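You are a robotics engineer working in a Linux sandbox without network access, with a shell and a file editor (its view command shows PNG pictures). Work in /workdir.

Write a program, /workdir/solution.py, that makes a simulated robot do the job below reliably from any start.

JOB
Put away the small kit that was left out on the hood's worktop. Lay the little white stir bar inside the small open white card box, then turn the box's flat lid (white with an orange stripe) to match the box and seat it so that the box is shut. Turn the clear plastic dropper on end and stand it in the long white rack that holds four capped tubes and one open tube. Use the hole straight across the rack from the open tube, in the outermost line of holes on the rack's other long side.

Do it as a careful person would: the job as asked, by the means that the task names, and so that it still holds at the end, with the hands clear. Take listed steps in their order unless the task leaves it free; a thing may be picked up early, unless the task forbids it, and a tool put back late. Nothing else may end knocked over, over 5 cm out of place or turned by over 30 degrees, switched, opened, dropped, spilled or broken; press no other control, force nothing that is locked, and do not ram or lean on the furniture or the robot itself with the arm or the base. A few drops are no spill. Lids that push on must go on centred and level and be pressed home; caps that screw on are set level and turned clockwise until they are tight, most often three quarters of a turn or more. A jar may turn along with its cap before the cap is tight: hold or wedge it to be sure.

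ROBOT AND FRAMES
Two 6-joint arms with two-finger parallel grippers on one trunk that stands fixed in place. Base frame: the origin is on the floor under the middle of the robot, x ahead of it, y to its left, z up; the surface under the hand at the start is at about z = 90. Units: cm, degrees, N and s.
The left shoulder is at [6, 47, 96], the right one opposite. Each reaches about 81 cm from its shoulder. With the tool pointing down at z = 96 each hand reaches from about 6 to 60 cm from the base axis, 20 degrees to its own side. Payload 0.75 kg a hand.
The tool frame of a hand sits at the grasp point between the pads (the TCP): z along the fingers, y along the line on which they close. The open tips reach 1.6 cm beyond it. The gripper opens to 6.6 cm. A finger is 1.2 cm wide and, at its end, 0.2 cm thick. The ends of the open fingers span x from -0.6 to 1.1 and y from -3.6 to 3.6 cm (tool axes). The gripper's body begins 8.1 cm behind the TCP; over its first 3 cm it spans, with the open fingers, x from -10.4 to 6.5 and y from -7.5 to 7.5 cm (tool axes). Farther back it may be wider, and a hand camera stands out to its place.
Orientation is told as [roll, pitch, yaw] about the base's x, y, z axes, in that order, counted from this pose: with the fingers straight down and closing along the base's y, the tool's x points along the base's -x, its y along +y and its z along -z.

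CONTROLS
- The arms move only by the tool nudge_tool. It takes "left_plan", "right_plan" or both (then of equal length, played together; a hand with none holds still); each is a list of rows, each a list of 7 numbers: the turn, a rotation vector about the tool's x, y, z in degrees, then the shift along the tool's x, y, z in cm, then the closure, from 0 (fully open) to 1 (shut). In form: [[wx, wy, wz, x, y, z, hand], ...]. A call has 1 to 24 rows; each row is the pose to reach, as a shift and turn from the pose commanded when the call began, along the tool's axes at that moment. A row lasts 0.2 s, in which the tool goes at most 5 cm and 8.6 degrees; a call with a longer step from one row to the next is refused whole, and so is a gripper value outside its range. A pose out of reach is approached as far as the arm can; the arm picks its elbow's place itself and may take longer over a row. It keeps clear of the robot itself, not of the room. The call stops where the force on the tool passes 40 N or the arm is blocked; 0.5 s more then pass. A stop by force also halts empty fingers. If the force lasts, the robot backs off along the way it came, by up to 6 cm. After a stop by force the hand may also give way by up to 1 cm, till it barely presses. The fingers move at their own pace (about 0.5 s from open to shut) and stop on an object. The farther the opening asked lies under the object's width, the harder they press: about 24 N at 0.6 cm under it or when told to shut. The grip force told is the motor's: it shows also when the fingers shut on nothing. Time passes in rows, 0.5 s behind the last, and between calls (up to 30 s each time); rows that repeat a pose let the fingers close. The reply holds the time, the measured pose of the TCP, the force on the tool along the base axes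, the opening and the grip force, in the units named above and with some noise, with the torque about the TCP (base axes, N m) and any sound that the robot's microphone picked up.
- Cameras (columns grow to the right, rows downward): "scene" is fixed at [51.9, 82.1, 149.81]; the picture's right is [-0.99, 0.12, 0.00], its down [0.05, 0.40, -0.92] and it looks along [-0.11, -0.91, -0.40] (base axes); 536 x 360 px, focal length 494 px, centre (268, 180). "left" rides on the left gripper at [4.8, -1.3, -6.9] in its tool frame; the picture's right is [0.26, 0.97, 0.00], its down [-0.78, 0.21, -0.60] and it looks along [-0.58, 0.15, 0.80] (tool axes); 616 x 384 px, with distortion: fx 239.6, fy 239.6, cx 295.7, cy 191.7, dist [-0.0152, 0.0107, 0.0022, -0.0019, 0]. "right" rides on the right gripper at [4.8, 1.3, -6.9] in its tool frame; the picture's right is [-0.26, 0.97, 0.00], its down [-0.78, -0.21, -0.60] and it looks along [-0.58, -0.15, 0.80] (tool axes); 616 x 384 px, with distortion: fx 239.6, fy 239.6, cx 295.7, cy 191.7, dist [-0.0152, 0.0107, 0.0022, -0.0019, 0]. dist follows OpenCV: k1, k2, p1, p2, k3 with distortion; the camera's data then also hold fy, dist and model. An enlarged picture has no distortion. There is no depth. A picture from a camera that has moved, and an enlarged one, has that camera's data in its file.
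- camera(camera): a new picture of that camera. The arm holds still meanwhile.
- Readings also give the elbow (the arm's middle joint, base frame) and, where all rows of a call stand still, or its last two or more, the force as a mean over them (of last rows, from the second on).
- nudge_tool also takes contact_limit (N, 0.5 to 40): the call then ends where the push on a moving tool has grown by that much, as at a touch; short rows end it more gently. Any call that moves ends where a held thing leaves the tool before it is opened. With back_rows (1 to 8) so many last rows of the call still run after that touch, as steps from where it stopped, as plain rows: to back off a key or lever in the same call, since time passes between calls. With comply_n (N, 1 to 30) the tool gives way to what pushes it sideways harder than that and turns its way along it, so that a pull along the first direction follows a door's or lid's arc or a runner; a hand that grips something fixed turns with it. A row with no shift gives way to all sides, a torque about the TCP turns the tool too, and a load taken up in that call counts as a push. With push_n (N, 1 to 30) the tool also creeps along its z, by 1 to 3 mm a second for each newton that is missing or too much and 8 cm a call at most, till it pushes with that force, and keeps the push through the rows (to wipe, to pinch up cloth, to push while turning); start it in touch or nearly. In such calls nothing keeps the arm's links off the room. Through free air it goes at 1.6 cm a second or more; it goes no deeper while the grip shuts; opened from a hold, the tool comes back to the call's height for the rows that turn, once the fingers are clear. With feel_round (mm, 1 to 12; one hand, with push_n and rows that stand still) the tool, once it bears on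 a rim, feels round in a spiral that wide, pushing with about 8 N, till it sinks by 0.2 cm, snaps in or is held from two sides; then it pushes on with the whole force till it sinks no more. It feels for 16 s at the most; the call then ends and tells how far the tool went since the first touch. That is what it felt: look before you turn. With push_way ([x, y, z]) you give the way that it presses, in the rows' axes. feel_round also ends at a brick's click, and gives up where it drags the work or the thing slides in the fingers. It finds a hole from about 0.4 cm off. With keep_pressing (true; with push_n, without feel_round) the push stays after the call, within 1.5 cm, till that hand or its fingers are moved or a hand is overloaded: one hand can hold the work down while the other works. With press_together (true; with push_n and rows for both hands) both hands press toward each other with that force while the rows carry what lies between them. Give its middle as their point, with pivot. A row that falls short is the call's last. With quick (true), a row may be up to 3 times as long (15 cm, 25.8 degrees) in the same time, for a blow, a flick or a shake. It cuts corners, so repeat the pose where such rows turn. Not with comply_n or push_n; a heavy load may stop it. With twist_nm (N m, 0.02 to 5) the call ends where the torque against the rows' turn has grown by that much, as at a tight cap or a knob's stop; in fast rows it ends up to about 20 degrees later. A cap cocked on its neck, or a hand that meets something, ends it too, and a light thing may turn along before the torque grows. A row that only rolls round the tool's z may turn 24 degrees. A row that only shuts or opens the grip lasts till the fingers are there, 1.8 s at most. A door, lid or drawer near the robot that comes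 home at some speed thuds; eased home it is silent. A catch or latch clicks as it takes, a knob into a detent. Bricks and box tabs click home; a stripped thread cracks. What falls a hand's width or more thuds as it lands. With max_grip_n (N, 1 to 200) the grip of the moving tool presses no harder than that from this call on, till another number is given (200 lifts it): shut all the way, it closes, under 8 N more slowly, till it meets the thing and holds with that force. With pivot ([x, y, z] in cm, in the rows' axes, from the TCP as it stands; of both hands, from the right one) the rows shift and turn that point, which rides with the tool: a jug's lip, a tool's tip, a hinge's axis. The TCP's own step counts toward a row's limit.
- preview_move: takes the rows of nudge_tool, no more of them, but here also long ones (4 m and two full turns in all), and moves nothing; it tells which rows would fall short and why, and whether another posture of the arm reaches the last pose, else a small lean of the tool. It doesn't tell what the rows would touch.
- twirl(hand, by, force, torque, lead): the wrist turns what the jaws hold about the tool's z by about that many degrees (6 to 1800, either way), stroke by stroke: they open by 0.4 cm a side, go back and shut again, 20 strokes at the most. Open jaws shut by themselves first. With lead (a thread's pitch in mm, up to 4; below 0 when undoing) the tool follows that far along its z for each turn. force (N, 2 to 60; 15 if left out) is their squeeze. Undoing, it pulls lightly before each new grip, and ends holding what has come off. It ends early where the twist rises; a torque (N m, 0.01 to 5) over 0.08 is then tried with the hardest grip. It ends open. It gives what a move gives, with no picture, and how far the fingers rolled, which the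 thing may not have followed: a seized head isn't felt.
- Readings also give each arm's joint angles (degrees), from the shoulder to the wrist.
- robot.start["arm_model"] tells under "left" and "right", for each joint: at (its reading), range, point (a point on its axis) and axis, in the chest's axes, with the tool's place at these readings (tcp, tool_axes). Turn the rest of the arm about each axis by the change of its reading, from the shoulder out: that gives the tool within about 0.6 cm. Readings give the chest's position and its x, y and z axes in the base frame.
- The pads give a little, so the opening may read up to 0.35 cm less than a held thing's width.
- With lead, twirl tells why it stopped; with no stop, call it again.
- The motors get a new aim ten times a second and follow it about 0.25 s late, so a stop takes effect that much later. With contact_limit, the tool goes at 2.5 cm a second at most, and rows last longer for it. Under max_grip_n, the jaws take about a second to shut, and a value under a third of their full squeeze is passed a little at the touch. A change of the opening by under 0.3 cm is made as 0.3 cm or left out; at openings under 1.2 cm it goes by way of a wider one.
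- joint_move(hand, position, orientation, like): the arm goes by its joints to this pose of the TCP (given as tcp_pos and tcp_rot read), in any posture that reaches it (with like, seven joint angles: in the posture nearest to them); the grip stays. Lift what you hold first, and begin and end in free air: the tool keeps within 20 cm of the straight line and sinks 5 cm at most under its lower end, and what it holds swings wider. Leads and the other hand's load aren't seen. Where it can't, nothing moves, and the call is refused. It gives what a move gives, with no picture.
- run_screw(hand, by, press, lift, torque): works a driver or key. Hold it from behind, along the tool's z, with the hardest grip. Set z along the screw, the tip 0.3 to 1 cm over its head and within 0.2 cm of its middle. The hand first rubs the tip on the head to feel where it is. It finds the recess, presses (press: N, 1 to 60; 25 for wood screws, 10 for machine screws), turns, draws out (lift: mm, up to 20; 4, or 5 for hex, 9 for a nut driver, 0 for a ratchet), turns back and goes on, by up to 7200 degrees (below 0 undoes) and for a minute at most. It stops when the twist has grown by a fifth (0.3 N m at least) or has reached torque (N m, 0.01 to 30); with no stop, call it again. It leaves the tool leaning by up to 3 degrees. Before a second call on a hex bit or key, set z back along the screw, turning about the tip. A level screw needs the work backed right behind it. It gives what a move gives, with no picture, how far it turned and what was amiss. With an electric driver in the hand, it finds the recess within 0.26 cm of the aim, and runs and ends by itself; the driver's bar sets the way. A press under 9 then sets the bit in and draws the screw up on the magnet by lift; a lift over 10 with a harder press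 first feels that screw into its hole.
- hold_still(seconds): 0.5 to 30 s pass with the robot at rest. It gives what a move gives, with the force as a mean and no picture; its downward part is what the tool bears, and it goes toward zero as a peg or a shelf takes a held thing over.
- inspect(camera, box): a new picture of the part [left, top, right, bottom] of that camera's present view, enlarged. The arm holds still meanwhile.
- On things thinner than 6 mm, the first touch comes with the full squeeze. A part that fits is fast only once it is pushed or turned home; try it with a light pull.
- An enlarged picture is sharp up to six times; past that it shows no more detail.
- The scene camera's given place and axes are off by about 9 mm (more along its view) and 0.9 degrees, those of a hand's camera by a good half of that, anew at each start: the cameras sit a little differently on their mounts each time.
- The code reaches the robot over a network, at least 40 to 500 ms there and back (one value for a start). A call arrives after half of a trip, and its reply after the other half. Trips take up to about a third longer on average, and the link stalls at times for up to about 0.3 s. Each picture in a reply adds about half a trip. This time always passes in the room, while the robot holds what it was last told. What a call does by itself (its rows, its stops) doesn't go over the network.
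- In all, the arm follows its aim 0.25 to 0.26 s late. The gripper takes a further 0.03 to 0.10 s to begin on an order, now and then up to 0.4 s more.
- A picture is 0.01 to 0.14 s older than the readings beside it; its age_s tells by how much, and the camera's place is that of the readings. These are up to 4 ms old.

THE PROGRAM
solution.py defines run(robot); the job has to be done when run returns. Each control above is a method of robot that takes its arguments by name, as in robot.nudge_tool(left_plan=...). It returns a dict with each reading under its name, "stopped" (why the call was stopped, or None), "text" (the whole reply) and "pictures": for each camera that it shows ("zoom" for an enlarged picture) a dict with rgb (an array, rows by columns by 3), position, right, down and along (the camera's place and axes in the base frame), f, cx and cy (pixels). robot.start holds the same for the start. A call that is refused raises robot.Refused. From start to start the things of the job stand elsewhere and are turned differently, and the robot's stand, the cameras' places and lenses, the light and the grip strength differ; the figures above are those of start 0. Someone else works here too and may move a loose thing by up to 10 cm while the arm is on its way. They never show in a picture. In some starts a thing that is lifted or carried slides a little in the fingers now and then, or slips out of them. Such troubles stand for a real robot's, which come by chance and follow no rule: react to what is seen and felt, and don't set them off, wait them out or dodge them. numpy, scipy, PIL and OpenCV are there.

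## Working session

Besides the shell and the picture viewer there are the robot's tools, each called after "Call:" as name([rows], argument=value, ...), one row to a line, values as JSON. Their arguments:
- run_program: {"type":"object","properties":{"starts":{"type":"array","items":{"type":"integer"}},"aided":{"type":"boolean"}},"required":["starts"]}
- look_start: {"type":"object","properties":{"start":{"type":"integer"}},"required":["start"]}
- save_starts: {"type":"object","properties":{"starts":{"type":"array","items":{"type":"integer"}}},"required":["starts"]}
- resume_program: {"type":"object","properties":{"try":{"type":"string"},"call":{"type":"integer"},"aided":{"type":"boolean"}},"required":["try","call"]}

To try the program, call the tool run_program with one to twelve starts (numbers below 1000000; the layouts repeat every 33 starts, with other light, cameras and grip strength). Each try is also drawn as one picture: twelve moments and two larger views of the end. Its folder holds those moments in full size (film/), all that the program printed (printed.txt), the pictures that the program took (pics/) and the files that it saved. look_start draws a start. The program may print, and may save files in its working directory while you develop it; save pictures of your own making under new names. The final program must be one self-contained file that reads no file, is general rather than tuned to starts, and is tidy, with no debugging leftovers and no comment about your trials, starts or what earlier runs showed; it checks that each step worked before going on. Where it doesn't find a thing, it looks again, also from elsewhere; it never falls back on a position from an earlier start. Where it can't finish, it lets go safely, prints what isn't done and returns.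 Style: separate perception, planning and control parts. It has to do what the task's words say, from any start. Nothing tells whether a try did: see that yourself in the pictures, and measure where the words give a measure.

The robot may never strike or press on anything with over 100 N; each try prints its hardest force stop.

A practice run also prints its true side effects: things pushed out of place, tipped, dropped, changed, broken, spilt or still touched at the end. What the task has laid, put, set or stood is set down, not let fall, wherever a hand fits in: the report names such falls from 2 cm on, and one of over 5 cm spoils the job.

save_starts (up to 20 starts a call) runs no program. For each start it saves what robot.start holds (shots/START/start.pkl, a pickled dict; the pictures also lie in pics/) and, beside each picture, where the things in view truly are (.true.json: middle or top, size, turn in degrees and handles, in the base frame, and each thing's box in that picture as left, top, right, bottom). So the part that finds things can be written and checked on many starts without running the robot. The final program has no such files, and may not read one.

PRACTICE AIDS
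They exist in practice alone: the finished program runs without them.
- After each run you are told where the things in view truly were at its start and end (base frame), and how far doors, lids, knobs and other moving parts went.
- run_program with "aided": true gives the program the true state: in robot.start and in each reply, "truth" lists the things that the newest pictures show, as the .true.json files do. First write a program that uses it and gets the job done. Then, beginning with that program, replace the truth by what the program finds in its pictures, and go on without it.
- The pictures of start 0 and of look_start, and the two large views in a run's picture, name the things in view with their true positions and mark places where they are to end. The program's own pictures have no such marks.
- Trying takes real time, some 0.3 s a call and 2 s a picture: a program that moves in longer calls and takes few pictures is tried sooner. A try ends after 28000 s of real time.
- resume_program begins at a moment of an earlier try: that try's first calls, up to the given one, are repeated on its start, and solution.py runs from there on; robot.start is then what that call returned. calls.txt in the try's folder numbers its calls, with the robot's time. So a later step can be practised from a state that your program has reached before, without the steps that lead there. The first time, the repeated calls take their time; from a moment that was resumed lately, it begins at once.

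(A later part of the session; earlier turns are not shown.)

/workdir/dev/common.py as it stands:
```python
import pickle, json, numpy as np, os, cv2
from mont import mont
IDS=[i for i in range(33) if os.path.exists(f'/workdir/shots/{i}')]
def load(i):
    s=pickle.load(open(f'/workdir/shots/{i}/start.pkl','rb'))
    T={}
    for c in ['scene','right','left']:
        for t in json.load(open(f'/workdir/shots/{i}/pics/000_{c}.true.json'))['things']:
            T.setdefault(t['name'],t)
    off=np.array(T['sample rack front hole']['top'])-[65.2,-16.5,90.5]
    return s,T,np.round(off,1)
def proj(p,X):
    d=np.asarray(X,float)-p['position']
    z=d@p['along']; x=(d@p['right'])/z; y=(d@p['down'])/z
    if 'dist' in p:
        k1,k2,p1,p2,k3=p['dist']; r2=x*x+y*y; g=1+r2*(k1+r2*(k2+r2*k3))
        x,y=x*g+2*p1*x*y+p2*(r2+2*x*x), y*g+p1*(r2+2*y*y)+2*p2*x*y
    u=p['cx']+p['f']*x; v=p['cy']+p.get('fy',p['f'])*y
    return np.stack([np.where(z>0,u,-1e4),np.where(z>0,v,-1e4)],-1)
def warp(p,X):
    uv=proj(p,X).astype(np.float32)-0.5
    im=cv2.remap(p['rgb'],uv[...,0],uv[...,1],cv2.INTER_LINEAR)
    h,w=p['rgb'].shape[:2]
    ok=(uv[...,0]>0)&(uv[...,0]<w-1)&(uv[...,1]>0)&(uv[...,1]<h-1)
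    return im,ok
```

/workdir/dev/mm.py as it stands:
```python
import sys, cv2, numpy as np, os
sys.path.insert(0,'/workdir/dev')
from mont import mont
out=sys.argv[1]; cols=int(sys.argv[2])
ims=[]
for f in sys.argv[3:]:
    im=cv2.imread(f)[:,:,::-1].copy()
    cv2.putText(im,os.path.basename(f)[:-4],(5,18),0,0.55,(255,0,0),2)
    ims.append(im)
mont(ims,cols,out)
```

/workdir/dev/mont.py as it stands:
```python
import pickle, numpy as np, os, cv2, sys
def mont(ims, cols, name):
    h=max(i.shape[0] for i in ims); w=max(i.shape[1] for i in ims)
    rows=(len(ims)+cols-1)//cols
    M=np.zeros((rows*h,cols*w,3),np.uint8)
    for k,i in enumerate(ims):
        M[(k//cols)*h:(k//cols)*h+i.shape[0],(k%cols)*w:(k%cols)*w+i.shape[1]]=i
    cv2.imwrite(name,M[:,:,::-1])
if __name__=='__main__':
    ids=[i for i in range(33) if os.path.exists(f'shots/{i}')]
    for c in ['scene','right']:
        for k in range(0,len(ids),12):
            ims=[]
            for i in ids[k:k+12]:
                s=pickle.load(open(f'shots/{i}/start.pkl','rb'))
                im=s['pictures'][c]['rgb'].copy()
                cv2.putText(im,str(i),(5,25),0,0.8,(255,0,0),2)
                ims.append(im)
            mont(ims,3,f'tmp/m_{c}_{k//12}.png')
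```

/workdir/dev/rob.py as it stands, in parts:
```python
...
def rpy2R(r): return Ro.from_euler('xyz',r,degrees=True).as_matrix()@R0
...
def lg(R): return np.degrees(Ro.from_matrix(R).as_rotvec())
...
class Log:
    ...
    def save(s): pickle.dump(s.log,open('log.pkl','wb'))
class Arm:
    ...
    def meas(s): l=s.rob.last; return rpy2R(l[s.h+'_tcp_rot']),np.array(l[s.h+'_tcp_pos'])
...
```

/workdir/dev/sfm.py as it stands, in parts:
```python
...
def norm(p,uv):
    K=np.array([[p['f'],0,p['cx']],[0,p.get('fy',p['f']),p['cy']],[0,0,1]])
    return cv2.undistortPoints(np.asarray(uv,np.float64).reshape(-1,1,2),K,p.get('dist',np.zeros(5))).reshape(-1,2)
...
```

View /workdir/tmp/a.png

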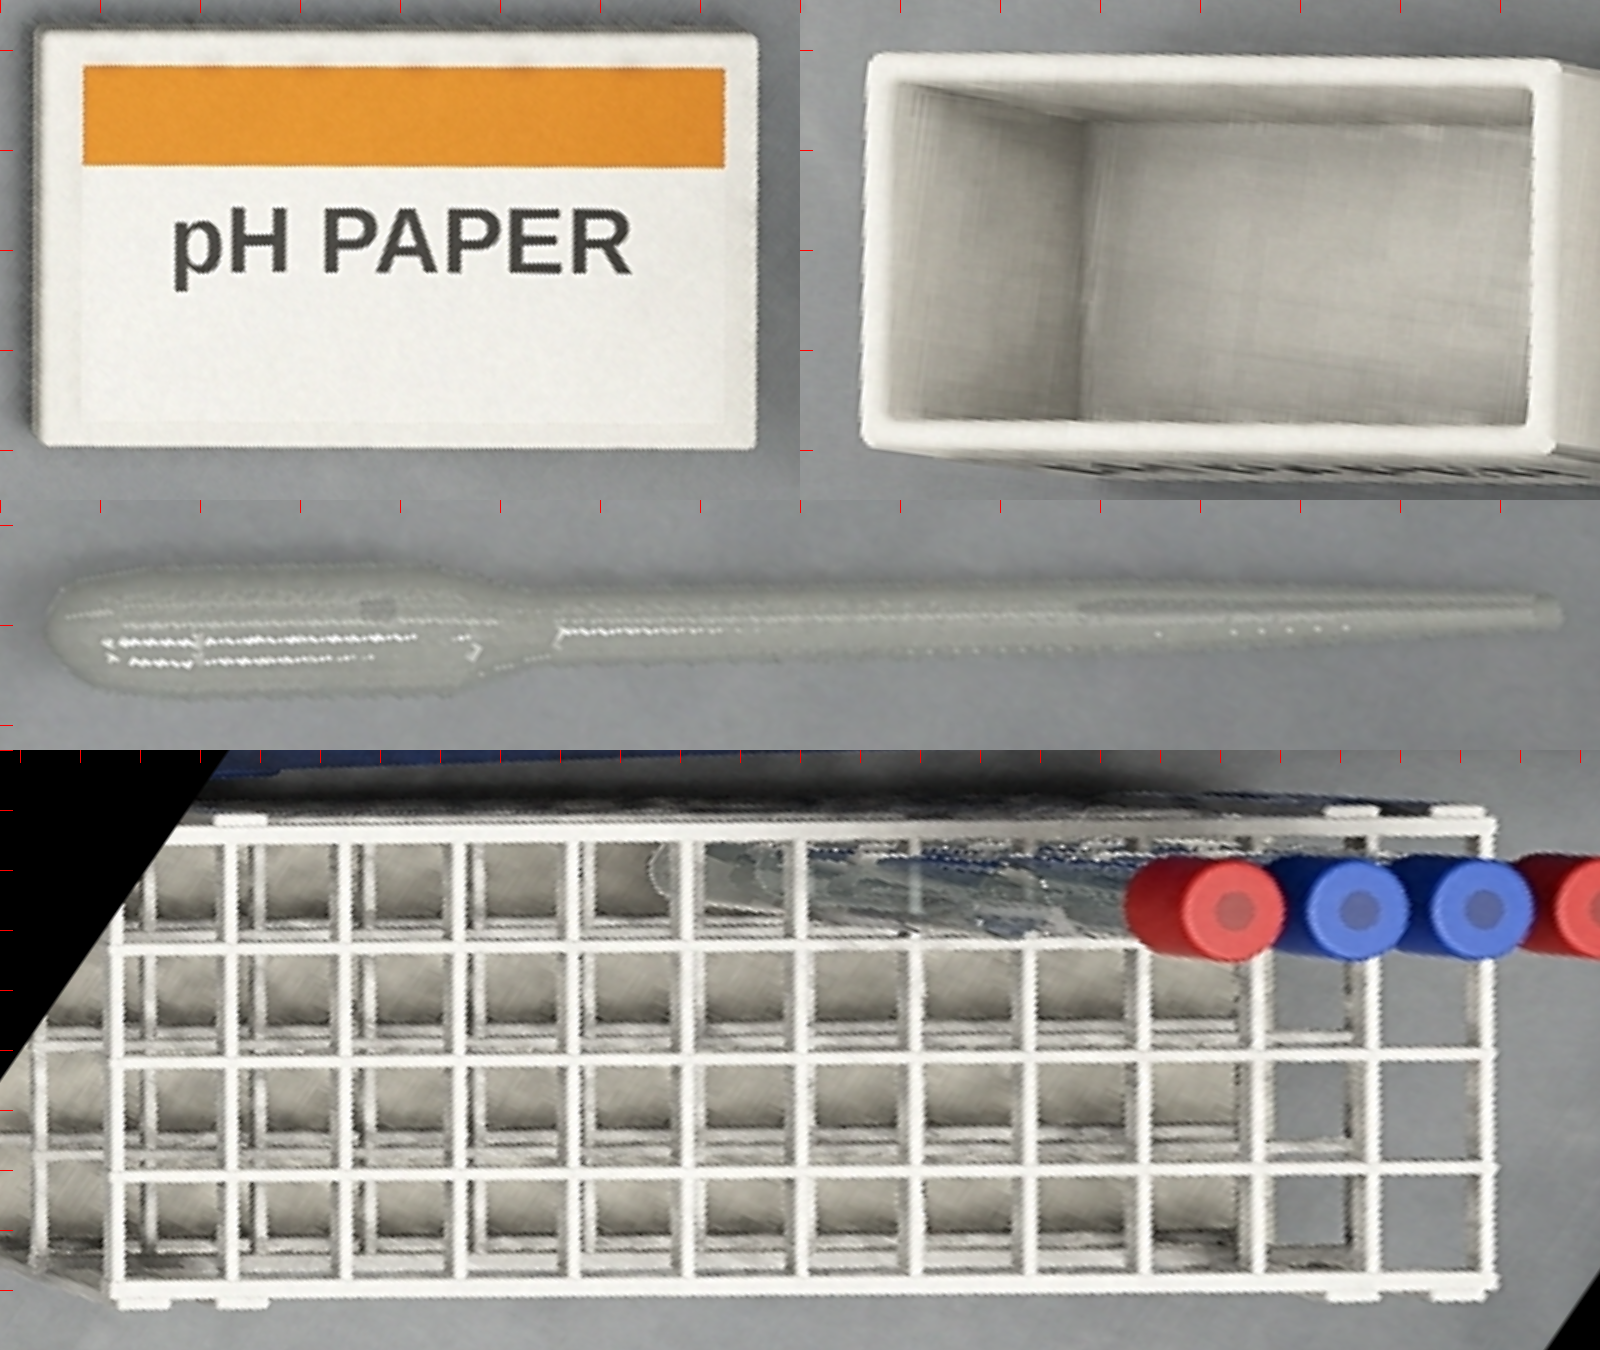

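```bash
cd /workdir/dev; cat > kin0.py <<'E'
from rob import *
def Rz(a):
    a=np.radians(a); c,s=np.cos(a),np.sin(a); return np.array([[c,-s,0],[s,c,0],[0,0,1]])
def Ry(a):
    a=np.radians(a); c,s=np.cos(a),np.sin(a); return np.array([[c,0,s],[0,1,0],[-s,0,c]])
L1,L2,L3,E0=30.585,30.,19.974,11.227
class K0:
    def __init__(s,h): s.h=h; s.S=np.array([6,-47. if h=='right' else 47,96]); s.sg=np.ones(6) if h=='right' else np.array([-1,1,1,-1,1,-1.])
    def q(s,r): return np.array(r[s.h+'_joint angles'])[J]*s.sg
    def fk(s,q,full=False):
        A=Rz(q[0]); e=s.S+A@Ry(q[1]+E0)[:,2]*L1; B=A@Ry(q[1]+q[2]); w=e+B[:,2]*L2
        C=B@Rz(q[3]); R=C@Ry(q[4])@Rz(q[5]); p=w+R[:,2]*L3
        if full: return R,p,np.array([s.S,s.S,e,w,w,w]),np.array([[0,0,1],A[:,1],A[:,1],B[:,2],C[:,1],R[:,2]])
        return R,p
    def ik(s,R,p,near):
        w=p-R[:,2]*L3-s.S; q1=np.degrees(np.arctan2(w[1],w[0])); r=np.hypot(*w[:2]); d=np.linalg.norm(w)
        c=(d*d-L1*L1-L2*L2)/(2*L1*L2)
        if c>1: return None
        b=np.arccos(c); a=np.arctan2(r,w[2])-np.arctan2(L2*np.sin(b),L1+L2*np.cos(b))
        q2=np.degrees(a)-E0; q3=np.degrees(b)+E0; M=(Rz(q1)@Ry(q2+q3)).T@R
        q5=np.degrees(np.arccos(M[2,2])); q4=np.degrees(np.arctan2(M[1,2],M[0,2])); q6=np.degrees(np.arctan2(M[2,1],-M[2,0]))
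        c=[np.array([q1,q2,q3,q4,q5,q6]),np.array([q1,q2,q3,(q4+360)%360-180,-q5,(q6+360)%360-180])]
        return min(c,key=lambda q:abs(q-near).sum())
class JArm(Arm):
    def __init__(s,rob,h):
        super().__init__(rob,h); s.K=K0(h); s.qc=s.K.ik(s.R,s.p,s.K.q(rob.last)); s.rec=[]
    def jgo(s,q,g=None,hold=1,step=3,rstep=7,**k):
        if g is not None: s.g=g
        n=1
        while True:
            P=[s.K.fk(s.qc+(q-s.qc)*i/n) for i in range(n+1)]
            if all(np.linalg.norm(a[1]-b[1])<step and np.linalg.norm(lg(a[0].T@b[0]))<rstep for a,b in zip(P,P[1:])): break
            n+=1
        P=P[1:]+[P[-1]]*hold
        for i in range(0,len(P),24):
            rows=[[float(x) for x in(*lg(s.R.T@R),*(s.R.T@(p-s.p)),s.g)] for R,p in P[i:i+24]]
            r=s.rob.nudge_tool(**{s.h+'_plan':rows},**k); s.R,s.p=P[i:i+24][-1]
            if r['stopped'] or 'reach' in r['text']: print('!!',r['stopped'],r['text'].split('elbow')[-1])
        dq=q-s.qc; s.qc=q.copy(); qm=s.K.q(r)
        R,p,Pp,A=s.K.fk(qm,True); F=np.array(r.get(s.h+'_mean force',r[s.h+'_force'])); T=np.array(r[s.h+'_wrist_torque'])
        tau=np.array([A[j]@(np.cross((p-Pp[j])/100,F)+T) for j in range(6)])
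        s.rec.append(dict(qc=q.copy(),qm=qm,dq=dq,tau=tau,meas=s.meas(),i=len(s.rob.log)-1))
        return r
    def pgo(s,R,p,**k):
        q=s.K.ik(R,np.array(p,float),s.qc)
        if q is None or q[4]>122 or q[2]<20 or abs(q[5])>170: print('skip',p,q); return None
        return s.jgo(q,**k)
E
cd ..; cat > solution.py <<'E'
import sys; sys.path.insert(0,'/workdir/dev')
from kin0 import *
from common import proj
def run(robot):
    rob=Log(robot); a=JArm(rob,'right')
    T={t['name']:t for t in robot.start['truth']}
    off=np.array(T['sample rack front hole']['top'])-[65.2,-16.5,90.5]
    sc=robot.start['pictures']['scene']
    def go(p,r,pic=True):
        if a.pgo(rpy2R(r),np.array(p)+off,hold=2) and pic: rob.camera(camera='right')
    def szoom(X,w):
        u,v=proj(sc,X); u=np.clip(u,w,536-w); v=np.clip(v,w*2/3,360-w*2/3)
        rob.inspect(camera='scene',box=[int(u-w),int(v-w*2/3),int(u+w),int(v+w*2/3)])
    try:
        go([40,-16,110],[0,-15,15])
        for p,r in [([45,-13,106],[10,-15,0]),([45,-13,101],[10,-15,0]),([47,-11,103],[15,-15,45]),([47,-10,103],[20,-15,80]),([47,-10,103],[15,-15,-40]),([47,-10,103],[15,-15,-70]),([47,-12,104],[0,-30,0]),([48,-8,104],[35,-10,0]),([55,-12,106],[10,-35,0]),([58,-12,107],[10,-22,0]),([42,-13,104],[0,0,0]),([45,-12,104],[10,-15,0])]:
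            go(p,r)
        rob.inspect(camera='right',box=[150,60,450,250])
        rob.inspect(camera='right',box=[240,60,360,135])
        rob.inspect(camera='right',box=[200,200,440,350])
        for g in [0.4,0.8,0]:
            a.jgo(a.qc,g,hold=4); rob.inspect(camera='right',box=[150,60,450,250]); rob.camera(camera='right')
        q0=a.qc.copy(); rng=np.random.default_rng(0)
        for d in [1,2,3,3.2,3.4,3.5,3.6,3,2,1,0.5,0,-.2,-.4,-.5,-.6,-2,0]:
            a.jgo(q0+d*np.array([.5,-.6,1,1,1,1]),hold=2)
        for i in range(14):
            a.jgo(q0+rng.normal(size=6)*[1,2,3,4,4,5],hold=2)
        if sc['position'][0]>60:
            P=np.array([47,-10,108])+off; v=sc['position']-P; v/=np.linalg.norm(v)
            z=np.cross(v,np.cross([0,0,-1],v)); z/=np.linalg.norm(z)
            R=np.stack([-v,np.cross(z,-v),z],1)
            for roll in (0,90):
                a.pgo(R@Rz(roll),P,g=0.5,hold=3); szoom(P-z*8,100); szoom(P-z*2,48)
    finally:
        rob.save(); pickle.dump(a.rec,open('rec.pkl','wb'))
E
```

```text
(no output)
```

Call:
run_program(starts=[6,12,15], aided=true)

```text
start 6: the program ran to its end; ended at 78 s after 72 calls; force stops 0; side effects: none; picture: runs/005_start6/film.png
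truly, at the start (base frame, cm): stir bar middle [36.1, -11.3, 90.5], turned 89.0 degrees; indicator paper box middle [48.3, -15.3, 91.3], turned 101.0 degrees; dropper middle [55.0, -13.0, 90.7], turned -90.0 degrees; sample rack front hole top [65.2, -16.5, 90.5], turned -92.0 degrees; heat knob middle [37.9, -31.5, 96.6], turned to 0.0 degrees (shut 0.0, open 270.0); thermometer middle [49.8, -36.4, 116.6], turned -135.0 degrees; large flask middle [49.8, -36.0, 110.1], turned -104.0 degrees; stir knob middle [37.9, -41.0, 96.6], turned to 90.0 degrees (shut 0.0, open 270.0); hotplate stirrer middle [46.3, -36.2, 115.0], turned -90.0 degrees; box lid middle [43.0, -5.0, 90.1], turned -90.0 degrees; small beaker middle [65.0, 41.0, 93.6], turned -125.0 degrees; teaspoon middle [63.5, 60.5, 90.7], turned -84.0 degrees; battery balance tare key middle [70.1, 49.1, 93.6], slid to -0.0 (shut 0.0, open 0.2); rubber stopper middle [66.0, 17.0, 103.7], turned -60.0 degrees; medium beaker middle [68.0, 73.0, 94.8], turned -62.0 degrees; mixer cup middle [77.0, 30.0, 100.0], slid to -0.0 (shut 0.0, open 0.4)
truly, at the end (base frame, cm): stir bar middle [36.1, -11.3, 90.5], turned 89.0 degrees; indicator paper box middle [48.3, -15.3, 91.3], turned 101.0 degrees; dropper middle [55.0, -13.0, 90.7], turned -90.0 degrees; sample rack front hole top [65.2, -16.5, 90.5], turned -92.0 degrees; box lid middle [43.0, -5.0, 90.1], turned -90.0 degrees; heat knob middle [37.9, -31.5, 96.6], turned to 0.0 degrees (shut 0.0, open 270.0); large flask middle [49.8, -36.0, 110.1], turned -104.0 degrees; tube cap middle [70.9, -18.6, 99.9], turned -120.0 degrees; tube cap middle [70.8, -20.5, 99.9], turned -105.0 degrees; sample rack middle [68.1, -15.7, 92.6], turned -92.0 degrees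; tube cap middle [70.8, -22.4, 99.9], turned -70.0 degrees; blank tube middle [70.9, -16.7, 94.5], turned -90.0 degrees; sample tube middle [70.9, -18.6, 95.3], turned -120.0 degrees; tube cap middle [70.7, -24.3, 99.9], turned -115.0 degrees; sample tube middle [70.8, -20.5, 95.3], turned -105.0 degrees; thermometer middle [49.8, -36.4, 116.6], turned -135.0 degrees
truly, parts that move: heat knob turns from 0 (shut) to 270 (open) degrees: 0 at the start, 0 to 0 on the way, 0 at the end; stir knob turns from 0 (shut) to 270 (open) degrees: 90 at the start, 90 to 90 on the way, 90 at the end; battery balance tare key slides from 0 (shut) to 2 (open) mm: -0 at the start, -0 to -0 on the way, -0 at the end; mixer cup slides from 0 (shut) to 4 (open) mm: -0 at the start, -0 to -0 on the way, -0 at the end
skip [ 47. -10. 103.] None
skip [ 58. -12. 107.] None

start 12: the program ran to its end; ended at 71 s after 62 calls; force stops 0; side effects: none; picture: runs/005_start12/film.png
truly, at the start (base frame, cm): stir bar middle [41.3, -9.5, 90.5], turned -126.0 degrees; indicator paper box middle [47.0, -2.6, 91.3], turned 23.0 degrees; dropper middle [55.0, -3.0, 90.7], turned -90.0 degrees; sample rack front hole top [65.2, -6.5, 90.5], turned -92.0 degrees; heat knob middle [37.9, -21.5, 96.6], turned to 0.0 degrees (shut 0.0, open 270.0); large flask middle [49.8, -26.0, 110.1], turned -104.0 degrees; stir knob middle [37.9, -31.0, 96.6], turned to 90.0 degrees (shut 0.0, open 270.0); thermometer middle [49.8, -26.4, 116.6], turned -135.0 degrees; hotplate stirrer middle [46.3, -26.2, 115.0], turned -90.0 degrees; box lid middle [43.0, 5.0, 90.1], turned -90.0 degrees; tube cap middle [70.7, -14.3, 99.9], turned -115.0 degrees; tube cap middle [70.8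, -12.4, 99.9], turned -70.0 degrees; tube cap middle [70.8, -10.5, 99.9], turned -105.0 degrees; tube cap middle [70.9, -8.6, 99.9], turned -120.0 degrees; rubber stopper middle [66.0, 27.0, 103.7], turned -60.0 degrees; sample tube middle [70.7, -14.3, 95.3], turned -115.0 degrees
truly, at the end (base frame, cm): stir bar middle [41.3, -9.5, 90.5], turned -126.0 degrees; indicator paper box middle [47.0, -2.6, 91.3], turned 23.0 degrees; dropper middle [55.0, -3.0, 90.7], turned -90.0 degrees; sample rack front hole top [65.2, -6.5, 90.5], turned -92.0 degrees; box lid middle [43.0, 5.0, 90.1], turned -90.0 degrees; heat knob middle [37.9, -21.5, 96.6], turned to 0.0 degrees (shut 0.0, open 270.0); tube cap middle [70.9, -8.6, 99.9], turned -120.0 degrees; large flask middle [49.8, -26.0, 110.1], turned -104.0 degrees; sample rack middle [68.1, -5.7, 92.6], turned -92.0 degrees; tube cap middle [70.8, -10.5, 99.9], turned -105.0 degrees; blank tube middle [70.9, -6.7, 94.5], turned -90.0 degrees; tube cap middle [70.8, -12.4, 99.9], turned -70.0 degrees; sample tube middle [70.9, -8.6, 95.3], turned -120.0 degrees; sample tube middle [70.8, -10.5, 95.3], turned -105.0 degrees; tube cap middle [70.7, -14.3, 99.9], turned -115.0 degrees; sample tube middle [70.8, -12.4, 95.3], turned -70.0 degrees
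truly, parts that move: heat knob turns from 0 (shut) to 270 (open) degrees: 0 at the start, 0 to 0 on the way, 0 at the end; stir knob turns from 0 (shut) to 270 (open) degrees: 90 at the start, 90 to 90 on the way, 90 at the end
skip [ 47.  -1. 103.] None
skip [ 47.   0. 103.] None
skip [ 47.   0. 103.] None
skip [ 47.   0. 103.] None
skip [ 55.  -2. 106.] None
skip [ 58.  -2. 107.] None
skip [ 42.  -3. 104.] None

start 15: the program ran to its end; ended at 84 s after 64 calls; force stops 0; side effects: none; picture: runs/005_start15/film.png
truly, at the start (base frame, cm): stir bar middle [47.0, -15.8, 90.5], turned -29.0 degrees; indicator paper box middle [41.8, -9.0, 91.3], turned -149.0 degrees; dropper middle [55.5, -10.4, 90.7], turned -81.0 degrees; sample rack front hole top [65.2, -11.5, 90.5], turned -92.0 degrees; heat knob middle [37.9, -26.5, 96.6], turned to 0.0 degrees (shut 0.0, open 270.0); large flask middle [49.8, -31.0, 110.1], turned -104.0 degrees; stir knob middle [37.9, -36.0, 96.6], turned to 90.0 degrees (shut 0.0, open 270.0); thermometer middle [49.8, -31.4, 116.6], turned -135.0 degrees; hotplate stirrer middle [46.3, -31.2, 115.0], turned -90.0 degrees; box lid middle [43.0, 0.0, 90.1], turned -90.0 degrees; small beaker middle [65.0, 46.0, 93.6], turned -125.0 degrees; teaspoon middle [63.5, 65.5, 90.7], turned -84.0 degrees; battery balance tare key middle [70.1, 54.1, 93.6], slid to -0.0 (shut 0.0, open 0.2); rubber stopper middle [66.0, 22.0, 103.7], turned -60.0 degrees; mixer switch middle [70.1, 32.6, 92.9], turned to -11.0 degrees (shut -11.0, open 11.0); small flask middle [66.0, 22.0, 96.8], turned -60.0 degrees
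truly, at the end (base frame, cm): stir bar middle [47.0, -15.8, 90.5], turned -29.0 degrees; indicator paper box middle [41.8, -9.0, 91.3], turned -149.0 degrees; dropper middle [55.5, -10.4, 90.7], turned -81.0 degrees; sample rack front hole top [65.2, -11.5, 90.5], turned -92.0 degrees; box lid middle [43.0, 0.0, 90.1], turned -90.0 degrees; heat knob middle [37.9, -26.5, 96.6], turned to 0.0 degrees (shut 0.0, open 270.0); sample rack middle [68.1, -10.7, 92.6], turned -92.0 degrees; hotplate stirrer middle [46.3, -31.2, 115.0], turned -90.0 degrees; large flask middle [49.8, -31.0, 110.1], turned -104.0 degrees; tube cap middle [70.9, -13.6, 99.9], turned -120.0 degrees; blank tube middle [70.9, -11.7, 94.5], turned -90.0 degrees; sample tube middle [70.9, -13.6, 95.3], turned -120.0 degrees; tube cap middle [70.8, -15.5, 99.9], turned -105.0 degrees; sample tube middle [70.8, -15.5, 95.3], turned -105.0 degrees; tube cap middle [70.8, -17.4, 99.9], turned -70.0 degrees; sample tube middle [70.8, -17.4, 95.3], turned -70.0 degrees
truly, parts that move: heat knob turns from 0 (shut) to 270 (open) degrees: 0 at the start, 0 to 0 on the way, 0 at the end; stir knob turns from 0 (shut) to 270 (open) degrees: 90 at the start, 90 to 90 on the way, 90 at the end; battery balance tare key slides from 0 (shut) to 2 (open) mm: -0 at the start, -0 to -0 on the way, -0 at the end; mixer switch turns from -11 (shut) to 11 (open) degrees: -11 at the start, -11 to -11 on the way, -11 at the end
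skip [ 47.  -5. 103.] None
skip [ 47.  -5. 103.] None
skip [ 58.  -7. 107.] None
```

```bash
cd /workdir; ls runs; ls runs/*start12/pics | grep png | tr '\n' ' '
```

```text
003_start4
004_start0
005_start12
005_start15
005_start6
000_left.png 000_right.png 000_scene.png 002_right.png 004_right.png 007_right.png 009_right.png 011_right.png 014_right.png 015_zoom.png 016_zoom.png 017_zoom.png 019_zoom.png 020_right.png 023_zoom.png 024_right.png 026_zoom.png 027_right.png 069_zoom.png 070_zoom.png 073_zoom.png 074_zoom.png 
```

```bash
cd /workdir; ls runs/005_start6/pics | grep png | tr '\n' ' '; python3 dev/mm.py tmp/a.png 3 $(ls runs/005_start6/pics/*png | sed -n '4p;12p;14,17p;19p;21p')  runs/005_start12/pics/0{69,70,73,74}_zoom.png
cat > dev/an3.py <<'E'
import pickle,numpy as np,sys
np.set_printoptions(suppress=True,linewidth=170,precision=2)
rec=pickle.load(open(f'/workdir/runs/{sys.argv[1]}/rec.pkl','rb'))
for r in rec: print(r['dq'].round(1),(r['qc']-r['qm']).round(2),r['tau'].round(1))
E
python3 dev/an3.py 005_start6 | sed -n '1,48p'
```

```text
000_left.png 000_right.png 000_scene.png 002_right.png 004_right.png 007_right.png 009_right.png 012_right.png 014_right.png 017_right.png 019_right.png 021_right.png 024_right.png 026_right.png 027_zoom.png 028_zoom.png 029_zoom.png 031_zoom.png 032_right.png 035_zoom.png 036_right.png 038_zoom.png 039_right.png 081_zoom.png 082_zoom.png 084_zoom.png 085_zoom.png [ -3.5  11.   -6.1  -7.6 -18.3 -18.9] [-0.06  0.53 -0.48 -0.39 -0.31 -0.31] [-0.1  1.7  5.2  0.4  3.7  0. ]
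[-3.6  8.1 -3.5  5.2 -9.4 10.6] [-0.    0.49 -0.32 -0.34 -0.27  0.43] [ 0.3  1.4  4.3  0.1  3.3 -0.1]
[ 0.  -0.1  9.7 -0.1 -9.6  0.4] [ 0.1   0.39  0.6  -0.47 -0.47  0.57] [ 0.2 -2.2 -1.9 -0.  -0.3 -0.1]
[ -7.   10.8 -20.4  20.   15.6 -53.4] [-0.08  0.27 -0.12  0.07 -0.11 -0.05] [ 1.6  2.   5.7 -0.3  4.3  0. ]
[ 11.9  -1.6   2.7 -31.4  -5.1  98. ] [ 0.16 -1.38  0.62 -0.34 -0.54  0.28] [ 0.4 -1.5 -4.3 -0.2 -3.2 -0. ]
[  2.3   9.5 -16.5  -6.3  16.2  28.6] [ 0.12 -0.23  0.76 -0.22 -0.67  0.44] [-1.8  2.8  5.7  0.3  4.9 -0.1]
[ -0.8 -16.4  28.1  -3.2 -24.4 -61.7] [-0.14 -1.89  0.43 -0.35 -0.36  0.13] [ 1.8 -0.  -4.6 -0.1 -3.9  0. ]
[-13.3   2.5  -1.8  49.4  -7.8 -27.6] [-0.08  0.16 -0.02  0.24 -0.61 -0.13] [ 1.6  1.   4.5 -0.4  3.6 -0. ]
[  4.8   3.2  -9.1 -41.1  -1.   14.9] [ 0.3   0.49 -0.58 -0.54  0.02  0.36] [-1.1  1.   4.3  0.1  3.6  0. ]
[ 3.5  1.6 -6.2 15.1 37.8  3.3] [ 0.26  0.35 -0.15 -0.1   0.1   0.16] [-0.3  2.1  5.5 -0.2  4.1 -0. ]
[ -0.4  -8.3  15.2  -2.8 -24.7  -1.4] [ 0.02 -1.97  0.69 -0.46 -0.78  0.23] [ 0.6 -0.6 -5.5  0.2 -4.2  0. ]
[0. 0. 0. 0. 0. 0.] [ 0.02 -1.97  0.69 -0.26 -0.68  0.23] [ 0.3 -0.5 -5.1  0.2 -3.9  0. ]
[0. 0. 0. 0. 0. 0.] [ 0.12 -1.87  0.59 -0.26 -0.68  0.23] [ 0.5 -0.6 -5.  -0.  -3.8 -0. ]
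[0. 0. 0. 0. 0. 0.] [ 0.12 -1.87  0.49 -0.16 -0.48  0.23] [ 0.4 -0.7 -5.3 -0.1 -4.1 -0. ]
[ 0.5 -0.6  1.   1.   1.   1. ] [ 0.22 -1.97  0.49 -0.06 -0.18  0.23] [-0.3 -0.5 -5.2 -0.3 -4.4 -0.1]
[ 0.5 -0.6  1.   1.   1.   1. ] [ 0.02 -1.97  0.49  0.14 -0.18  0.03] [-0.1 -0.2 -5.2 -0.2 -4.2 -0. ]
[ 0.5 -0.6  1.   1.   1.   1. ] [ 0.12 -1.87  0.39  0.14  0.02  0.03] [ 0.  -0.4 -5.4 -0.1 -4.3 -0. ]
[ 0.1 -0.1  0.2  0.2  0.2  0.2] [ 0.22 -1.89  0.59  0.24 -0.18  0.23] [-0.4 -0.  -4.6 -0.3 -4.  -0. ]
[ 0.1 -0.1  0.2  0.2  0.2  0.2] [ 0.12 -1.81  0.29  0.04 -0.08  0.13] [-0.2  0.  -4.6 -0.2 -3.6 -0.1]
[ 0.  -0.1  0.1  0.1  0.1  0.1] [ 0.17 -1.77  0.29  0.14  0.02  0.23] [-0.2 -0.5 -5.  -0.2 -3.8 -0. ]
[ 0.  -0.1  0.1  0.1  0.1  0.1] [ 0.22 -1.73  0.29 -0.06  0.12  0.33] [-0.2 -0.8 -5.7 -0.2 -4.3 -0.1]
[-0.3  0.4 -0.6 -0.6 -0.6 -0.6] [-0.08 -1.27  0.19 -0.46 -0.48 -0.17] [0.3 2.6 2.5 0.2 0.6 0.1]
[-0.5  0.6 -1.  -1.  -1.  -1. ] [-0.18 -0.67 -0.41 -0.16 -0.38 -0.17] [0.4 2.5 3.4 0.3 1.8 0.1]
[-0.5  0.6 -1.  -1.  -1.  -1. ] [-0.08 -0.07 -0.21 -0.36 -0.28  0.03] [0.2 1.8 4.1 0.2 2.5 0. ]
[-0.2  0.3 -0.5 -0.5 -0.5 -0.5] [-0.13  0.23 -0.01 -0.36 -0.68 -0.37] [-0.   1.7  5.3  0.2  3.8  0.1]
[-0.2  0.3 -0.5 -0.5 -0.5 -0.5] [ 0.02  0.43 -0.21 -0.26 -0.58  0.03] [0.1 1.5 4.9 0.3 3.6 0. ]
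[-0.1  0.1 -0.2 -0.2 -0.2 -0.2] [-0.08  0.25  0.09 -0.16 -0.78 -0.07] [-0.   1.8  5.5  0.2  3.9  0. ]
[-0.1  0.1 -0.2 -0.2 -0.2 -0.2] [-0.08  0.27 -0.11 -0.26 -0.18 -0.27] [ 0.2 -0.3  1.4  0.2  1.5  0.1]
[-0.   0.1 -0.1 -0.1 -0.1 -0.1] [-0.13  0.33 -0.11 -0.36 -0.28 -0.27] [0.1 1.4 4.6 0.2 3.3 0.1]
[-0.   0.1 -0.1 -0.1 -0.1 -0.1] [ 0.02  0.19  0.09 -0.46 -0.38 -0.27] [0.1 1.7 5.5 0.2 3.7 0.1]
[-0.7  0.8 -1.4 -1.4 -1.4 -1.4] [ 0.02  0.13 -0.01 -0.46 -0.58  0.13] [-0.   1.4  4.8  0.3  3.7  0.1]
[ 1.  -1.2  2.   2.   2.   2. ] [ 0.22 -0.97  0.29  0.04  0.12  0.23] [-0.2 -1.4 -4.  -0.3 -2.9 -0.1]
[ 0.1 -0.3  1.9  0.4 -2.1  1.8] [ 0.15 -1.23  0.42  0.06 -0.33  0.13] [-0.1 -1.3 -4.4 -0.3 -3.1 -0.1]
[ 1.2  2.2 -4.  -5.5 -0.4 -1.6] [ 0.22  0.33 -0.22 -0.42 -0.58  0.13] [-0.8  1.7  5.2  0.1  3.9  0.1]
[-3.6 -2.3 -1.6  2.1  0.3 -1.8] [-0.11 -2.    0.16 -0.19 -0.36 -0.06] [ 0.3  3.8  2.4  0.1  0.1 -0. ]
[ 2.7  2.5  3.4  8.4 -0.5  3.3] [ 0.13  0.22  0.81  0.3  -0.64  0.18] [-0.3 -2.7 -2.2 -0.2 -0.5 -0.1]
[ 0.5 -1.9 -1.8 -9.2  0.8 -0.7] [ 0.12 -1.68 -0.54 -0.25  0.09 -0.17] [-0.3  3.   1.   0.1 -0.4  0.1]
[-1.9 -0.6  1.8  5.9  2.7  0.7] [-0.29 -1.88  0.42  0.2  -0.02  0.1 ] [ 0.4 -0.8 -5.7 -0.  -4.7 -0.1]
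[ 0.4  0.2  2.8  3.8 -5.9  5.8] [ 0.17 -1.63  0.55  0.11 -0.42  0.2 ] [-0.3 -1.1 -5.3 -0.1 -3.7 -0.1]
[ 2.   1.8 -1.6 -7.2 10.9  2.2] [ 0.17  0.2  -0.51 -0.32  0.35  0.23] [-0.5  1.7  4.1  0.   2.5  0. ]
[ 0.5  1.1  0.3 -3.6 -5.8 -6.5] [ 0.22  0.16  0.07 -0.29 -0.5  -0.09] [-0.8  1.2  4.5  0.1  3.5  0. ]
[-3.1 -1.8  0.2  7.6 -4.7 -6.6] [ 0.03 -1.58  0.18 -0.18 -0.42 -0.18] [ 0.3  0.  -3.4  0.  -2.6  0. ]
[ 0.9 -3.1  3.9 -4.8  6.1  2. ] [ 0.28 -1.71  0.11 -0.55  0.13  0.33] [-0.1 -0.3 -4.9 -0.1 -4.1  0. ]
[ 2.   5.  -3.3 -6.8 -1.1  4.7] [ 0.2   0.27 -0.01 -0.28 -0.48  0.14] [-1.   1.4  4.9  0.2  3.7  0. ]
[-0.6 -3.9  3.6  3.5 -2.9  1.3] [-0.08 -1.9   0.56  0.16 -0.43  0.3 ] [ 0.8 -0.4 -5.2 -0.1 -3.9 -0.1]
[ -1.    5.2  -4.9   2.7   1.1 -10.1] [-0.13  0.44 -0.54  0.11  0.21 -0.33] [-0.   2.   5.6  0.1  3.6  0. ]
[ -6.9  -0.7 -10.7  22.5   3.6 -74.6] [-0.11 -0.46 -0.48  0.13  0.23 -0.44] [ 1.1  2.9  4.3 -0.3  2.5 -0. ]
[ 0.  0.  0.  0.  0. 90.] [ 0.09 -0.46  0.22 -0.17 -0.47  0.16] [ 0.3  0.5  0.7 -0.1  0.6 -0.1]
```

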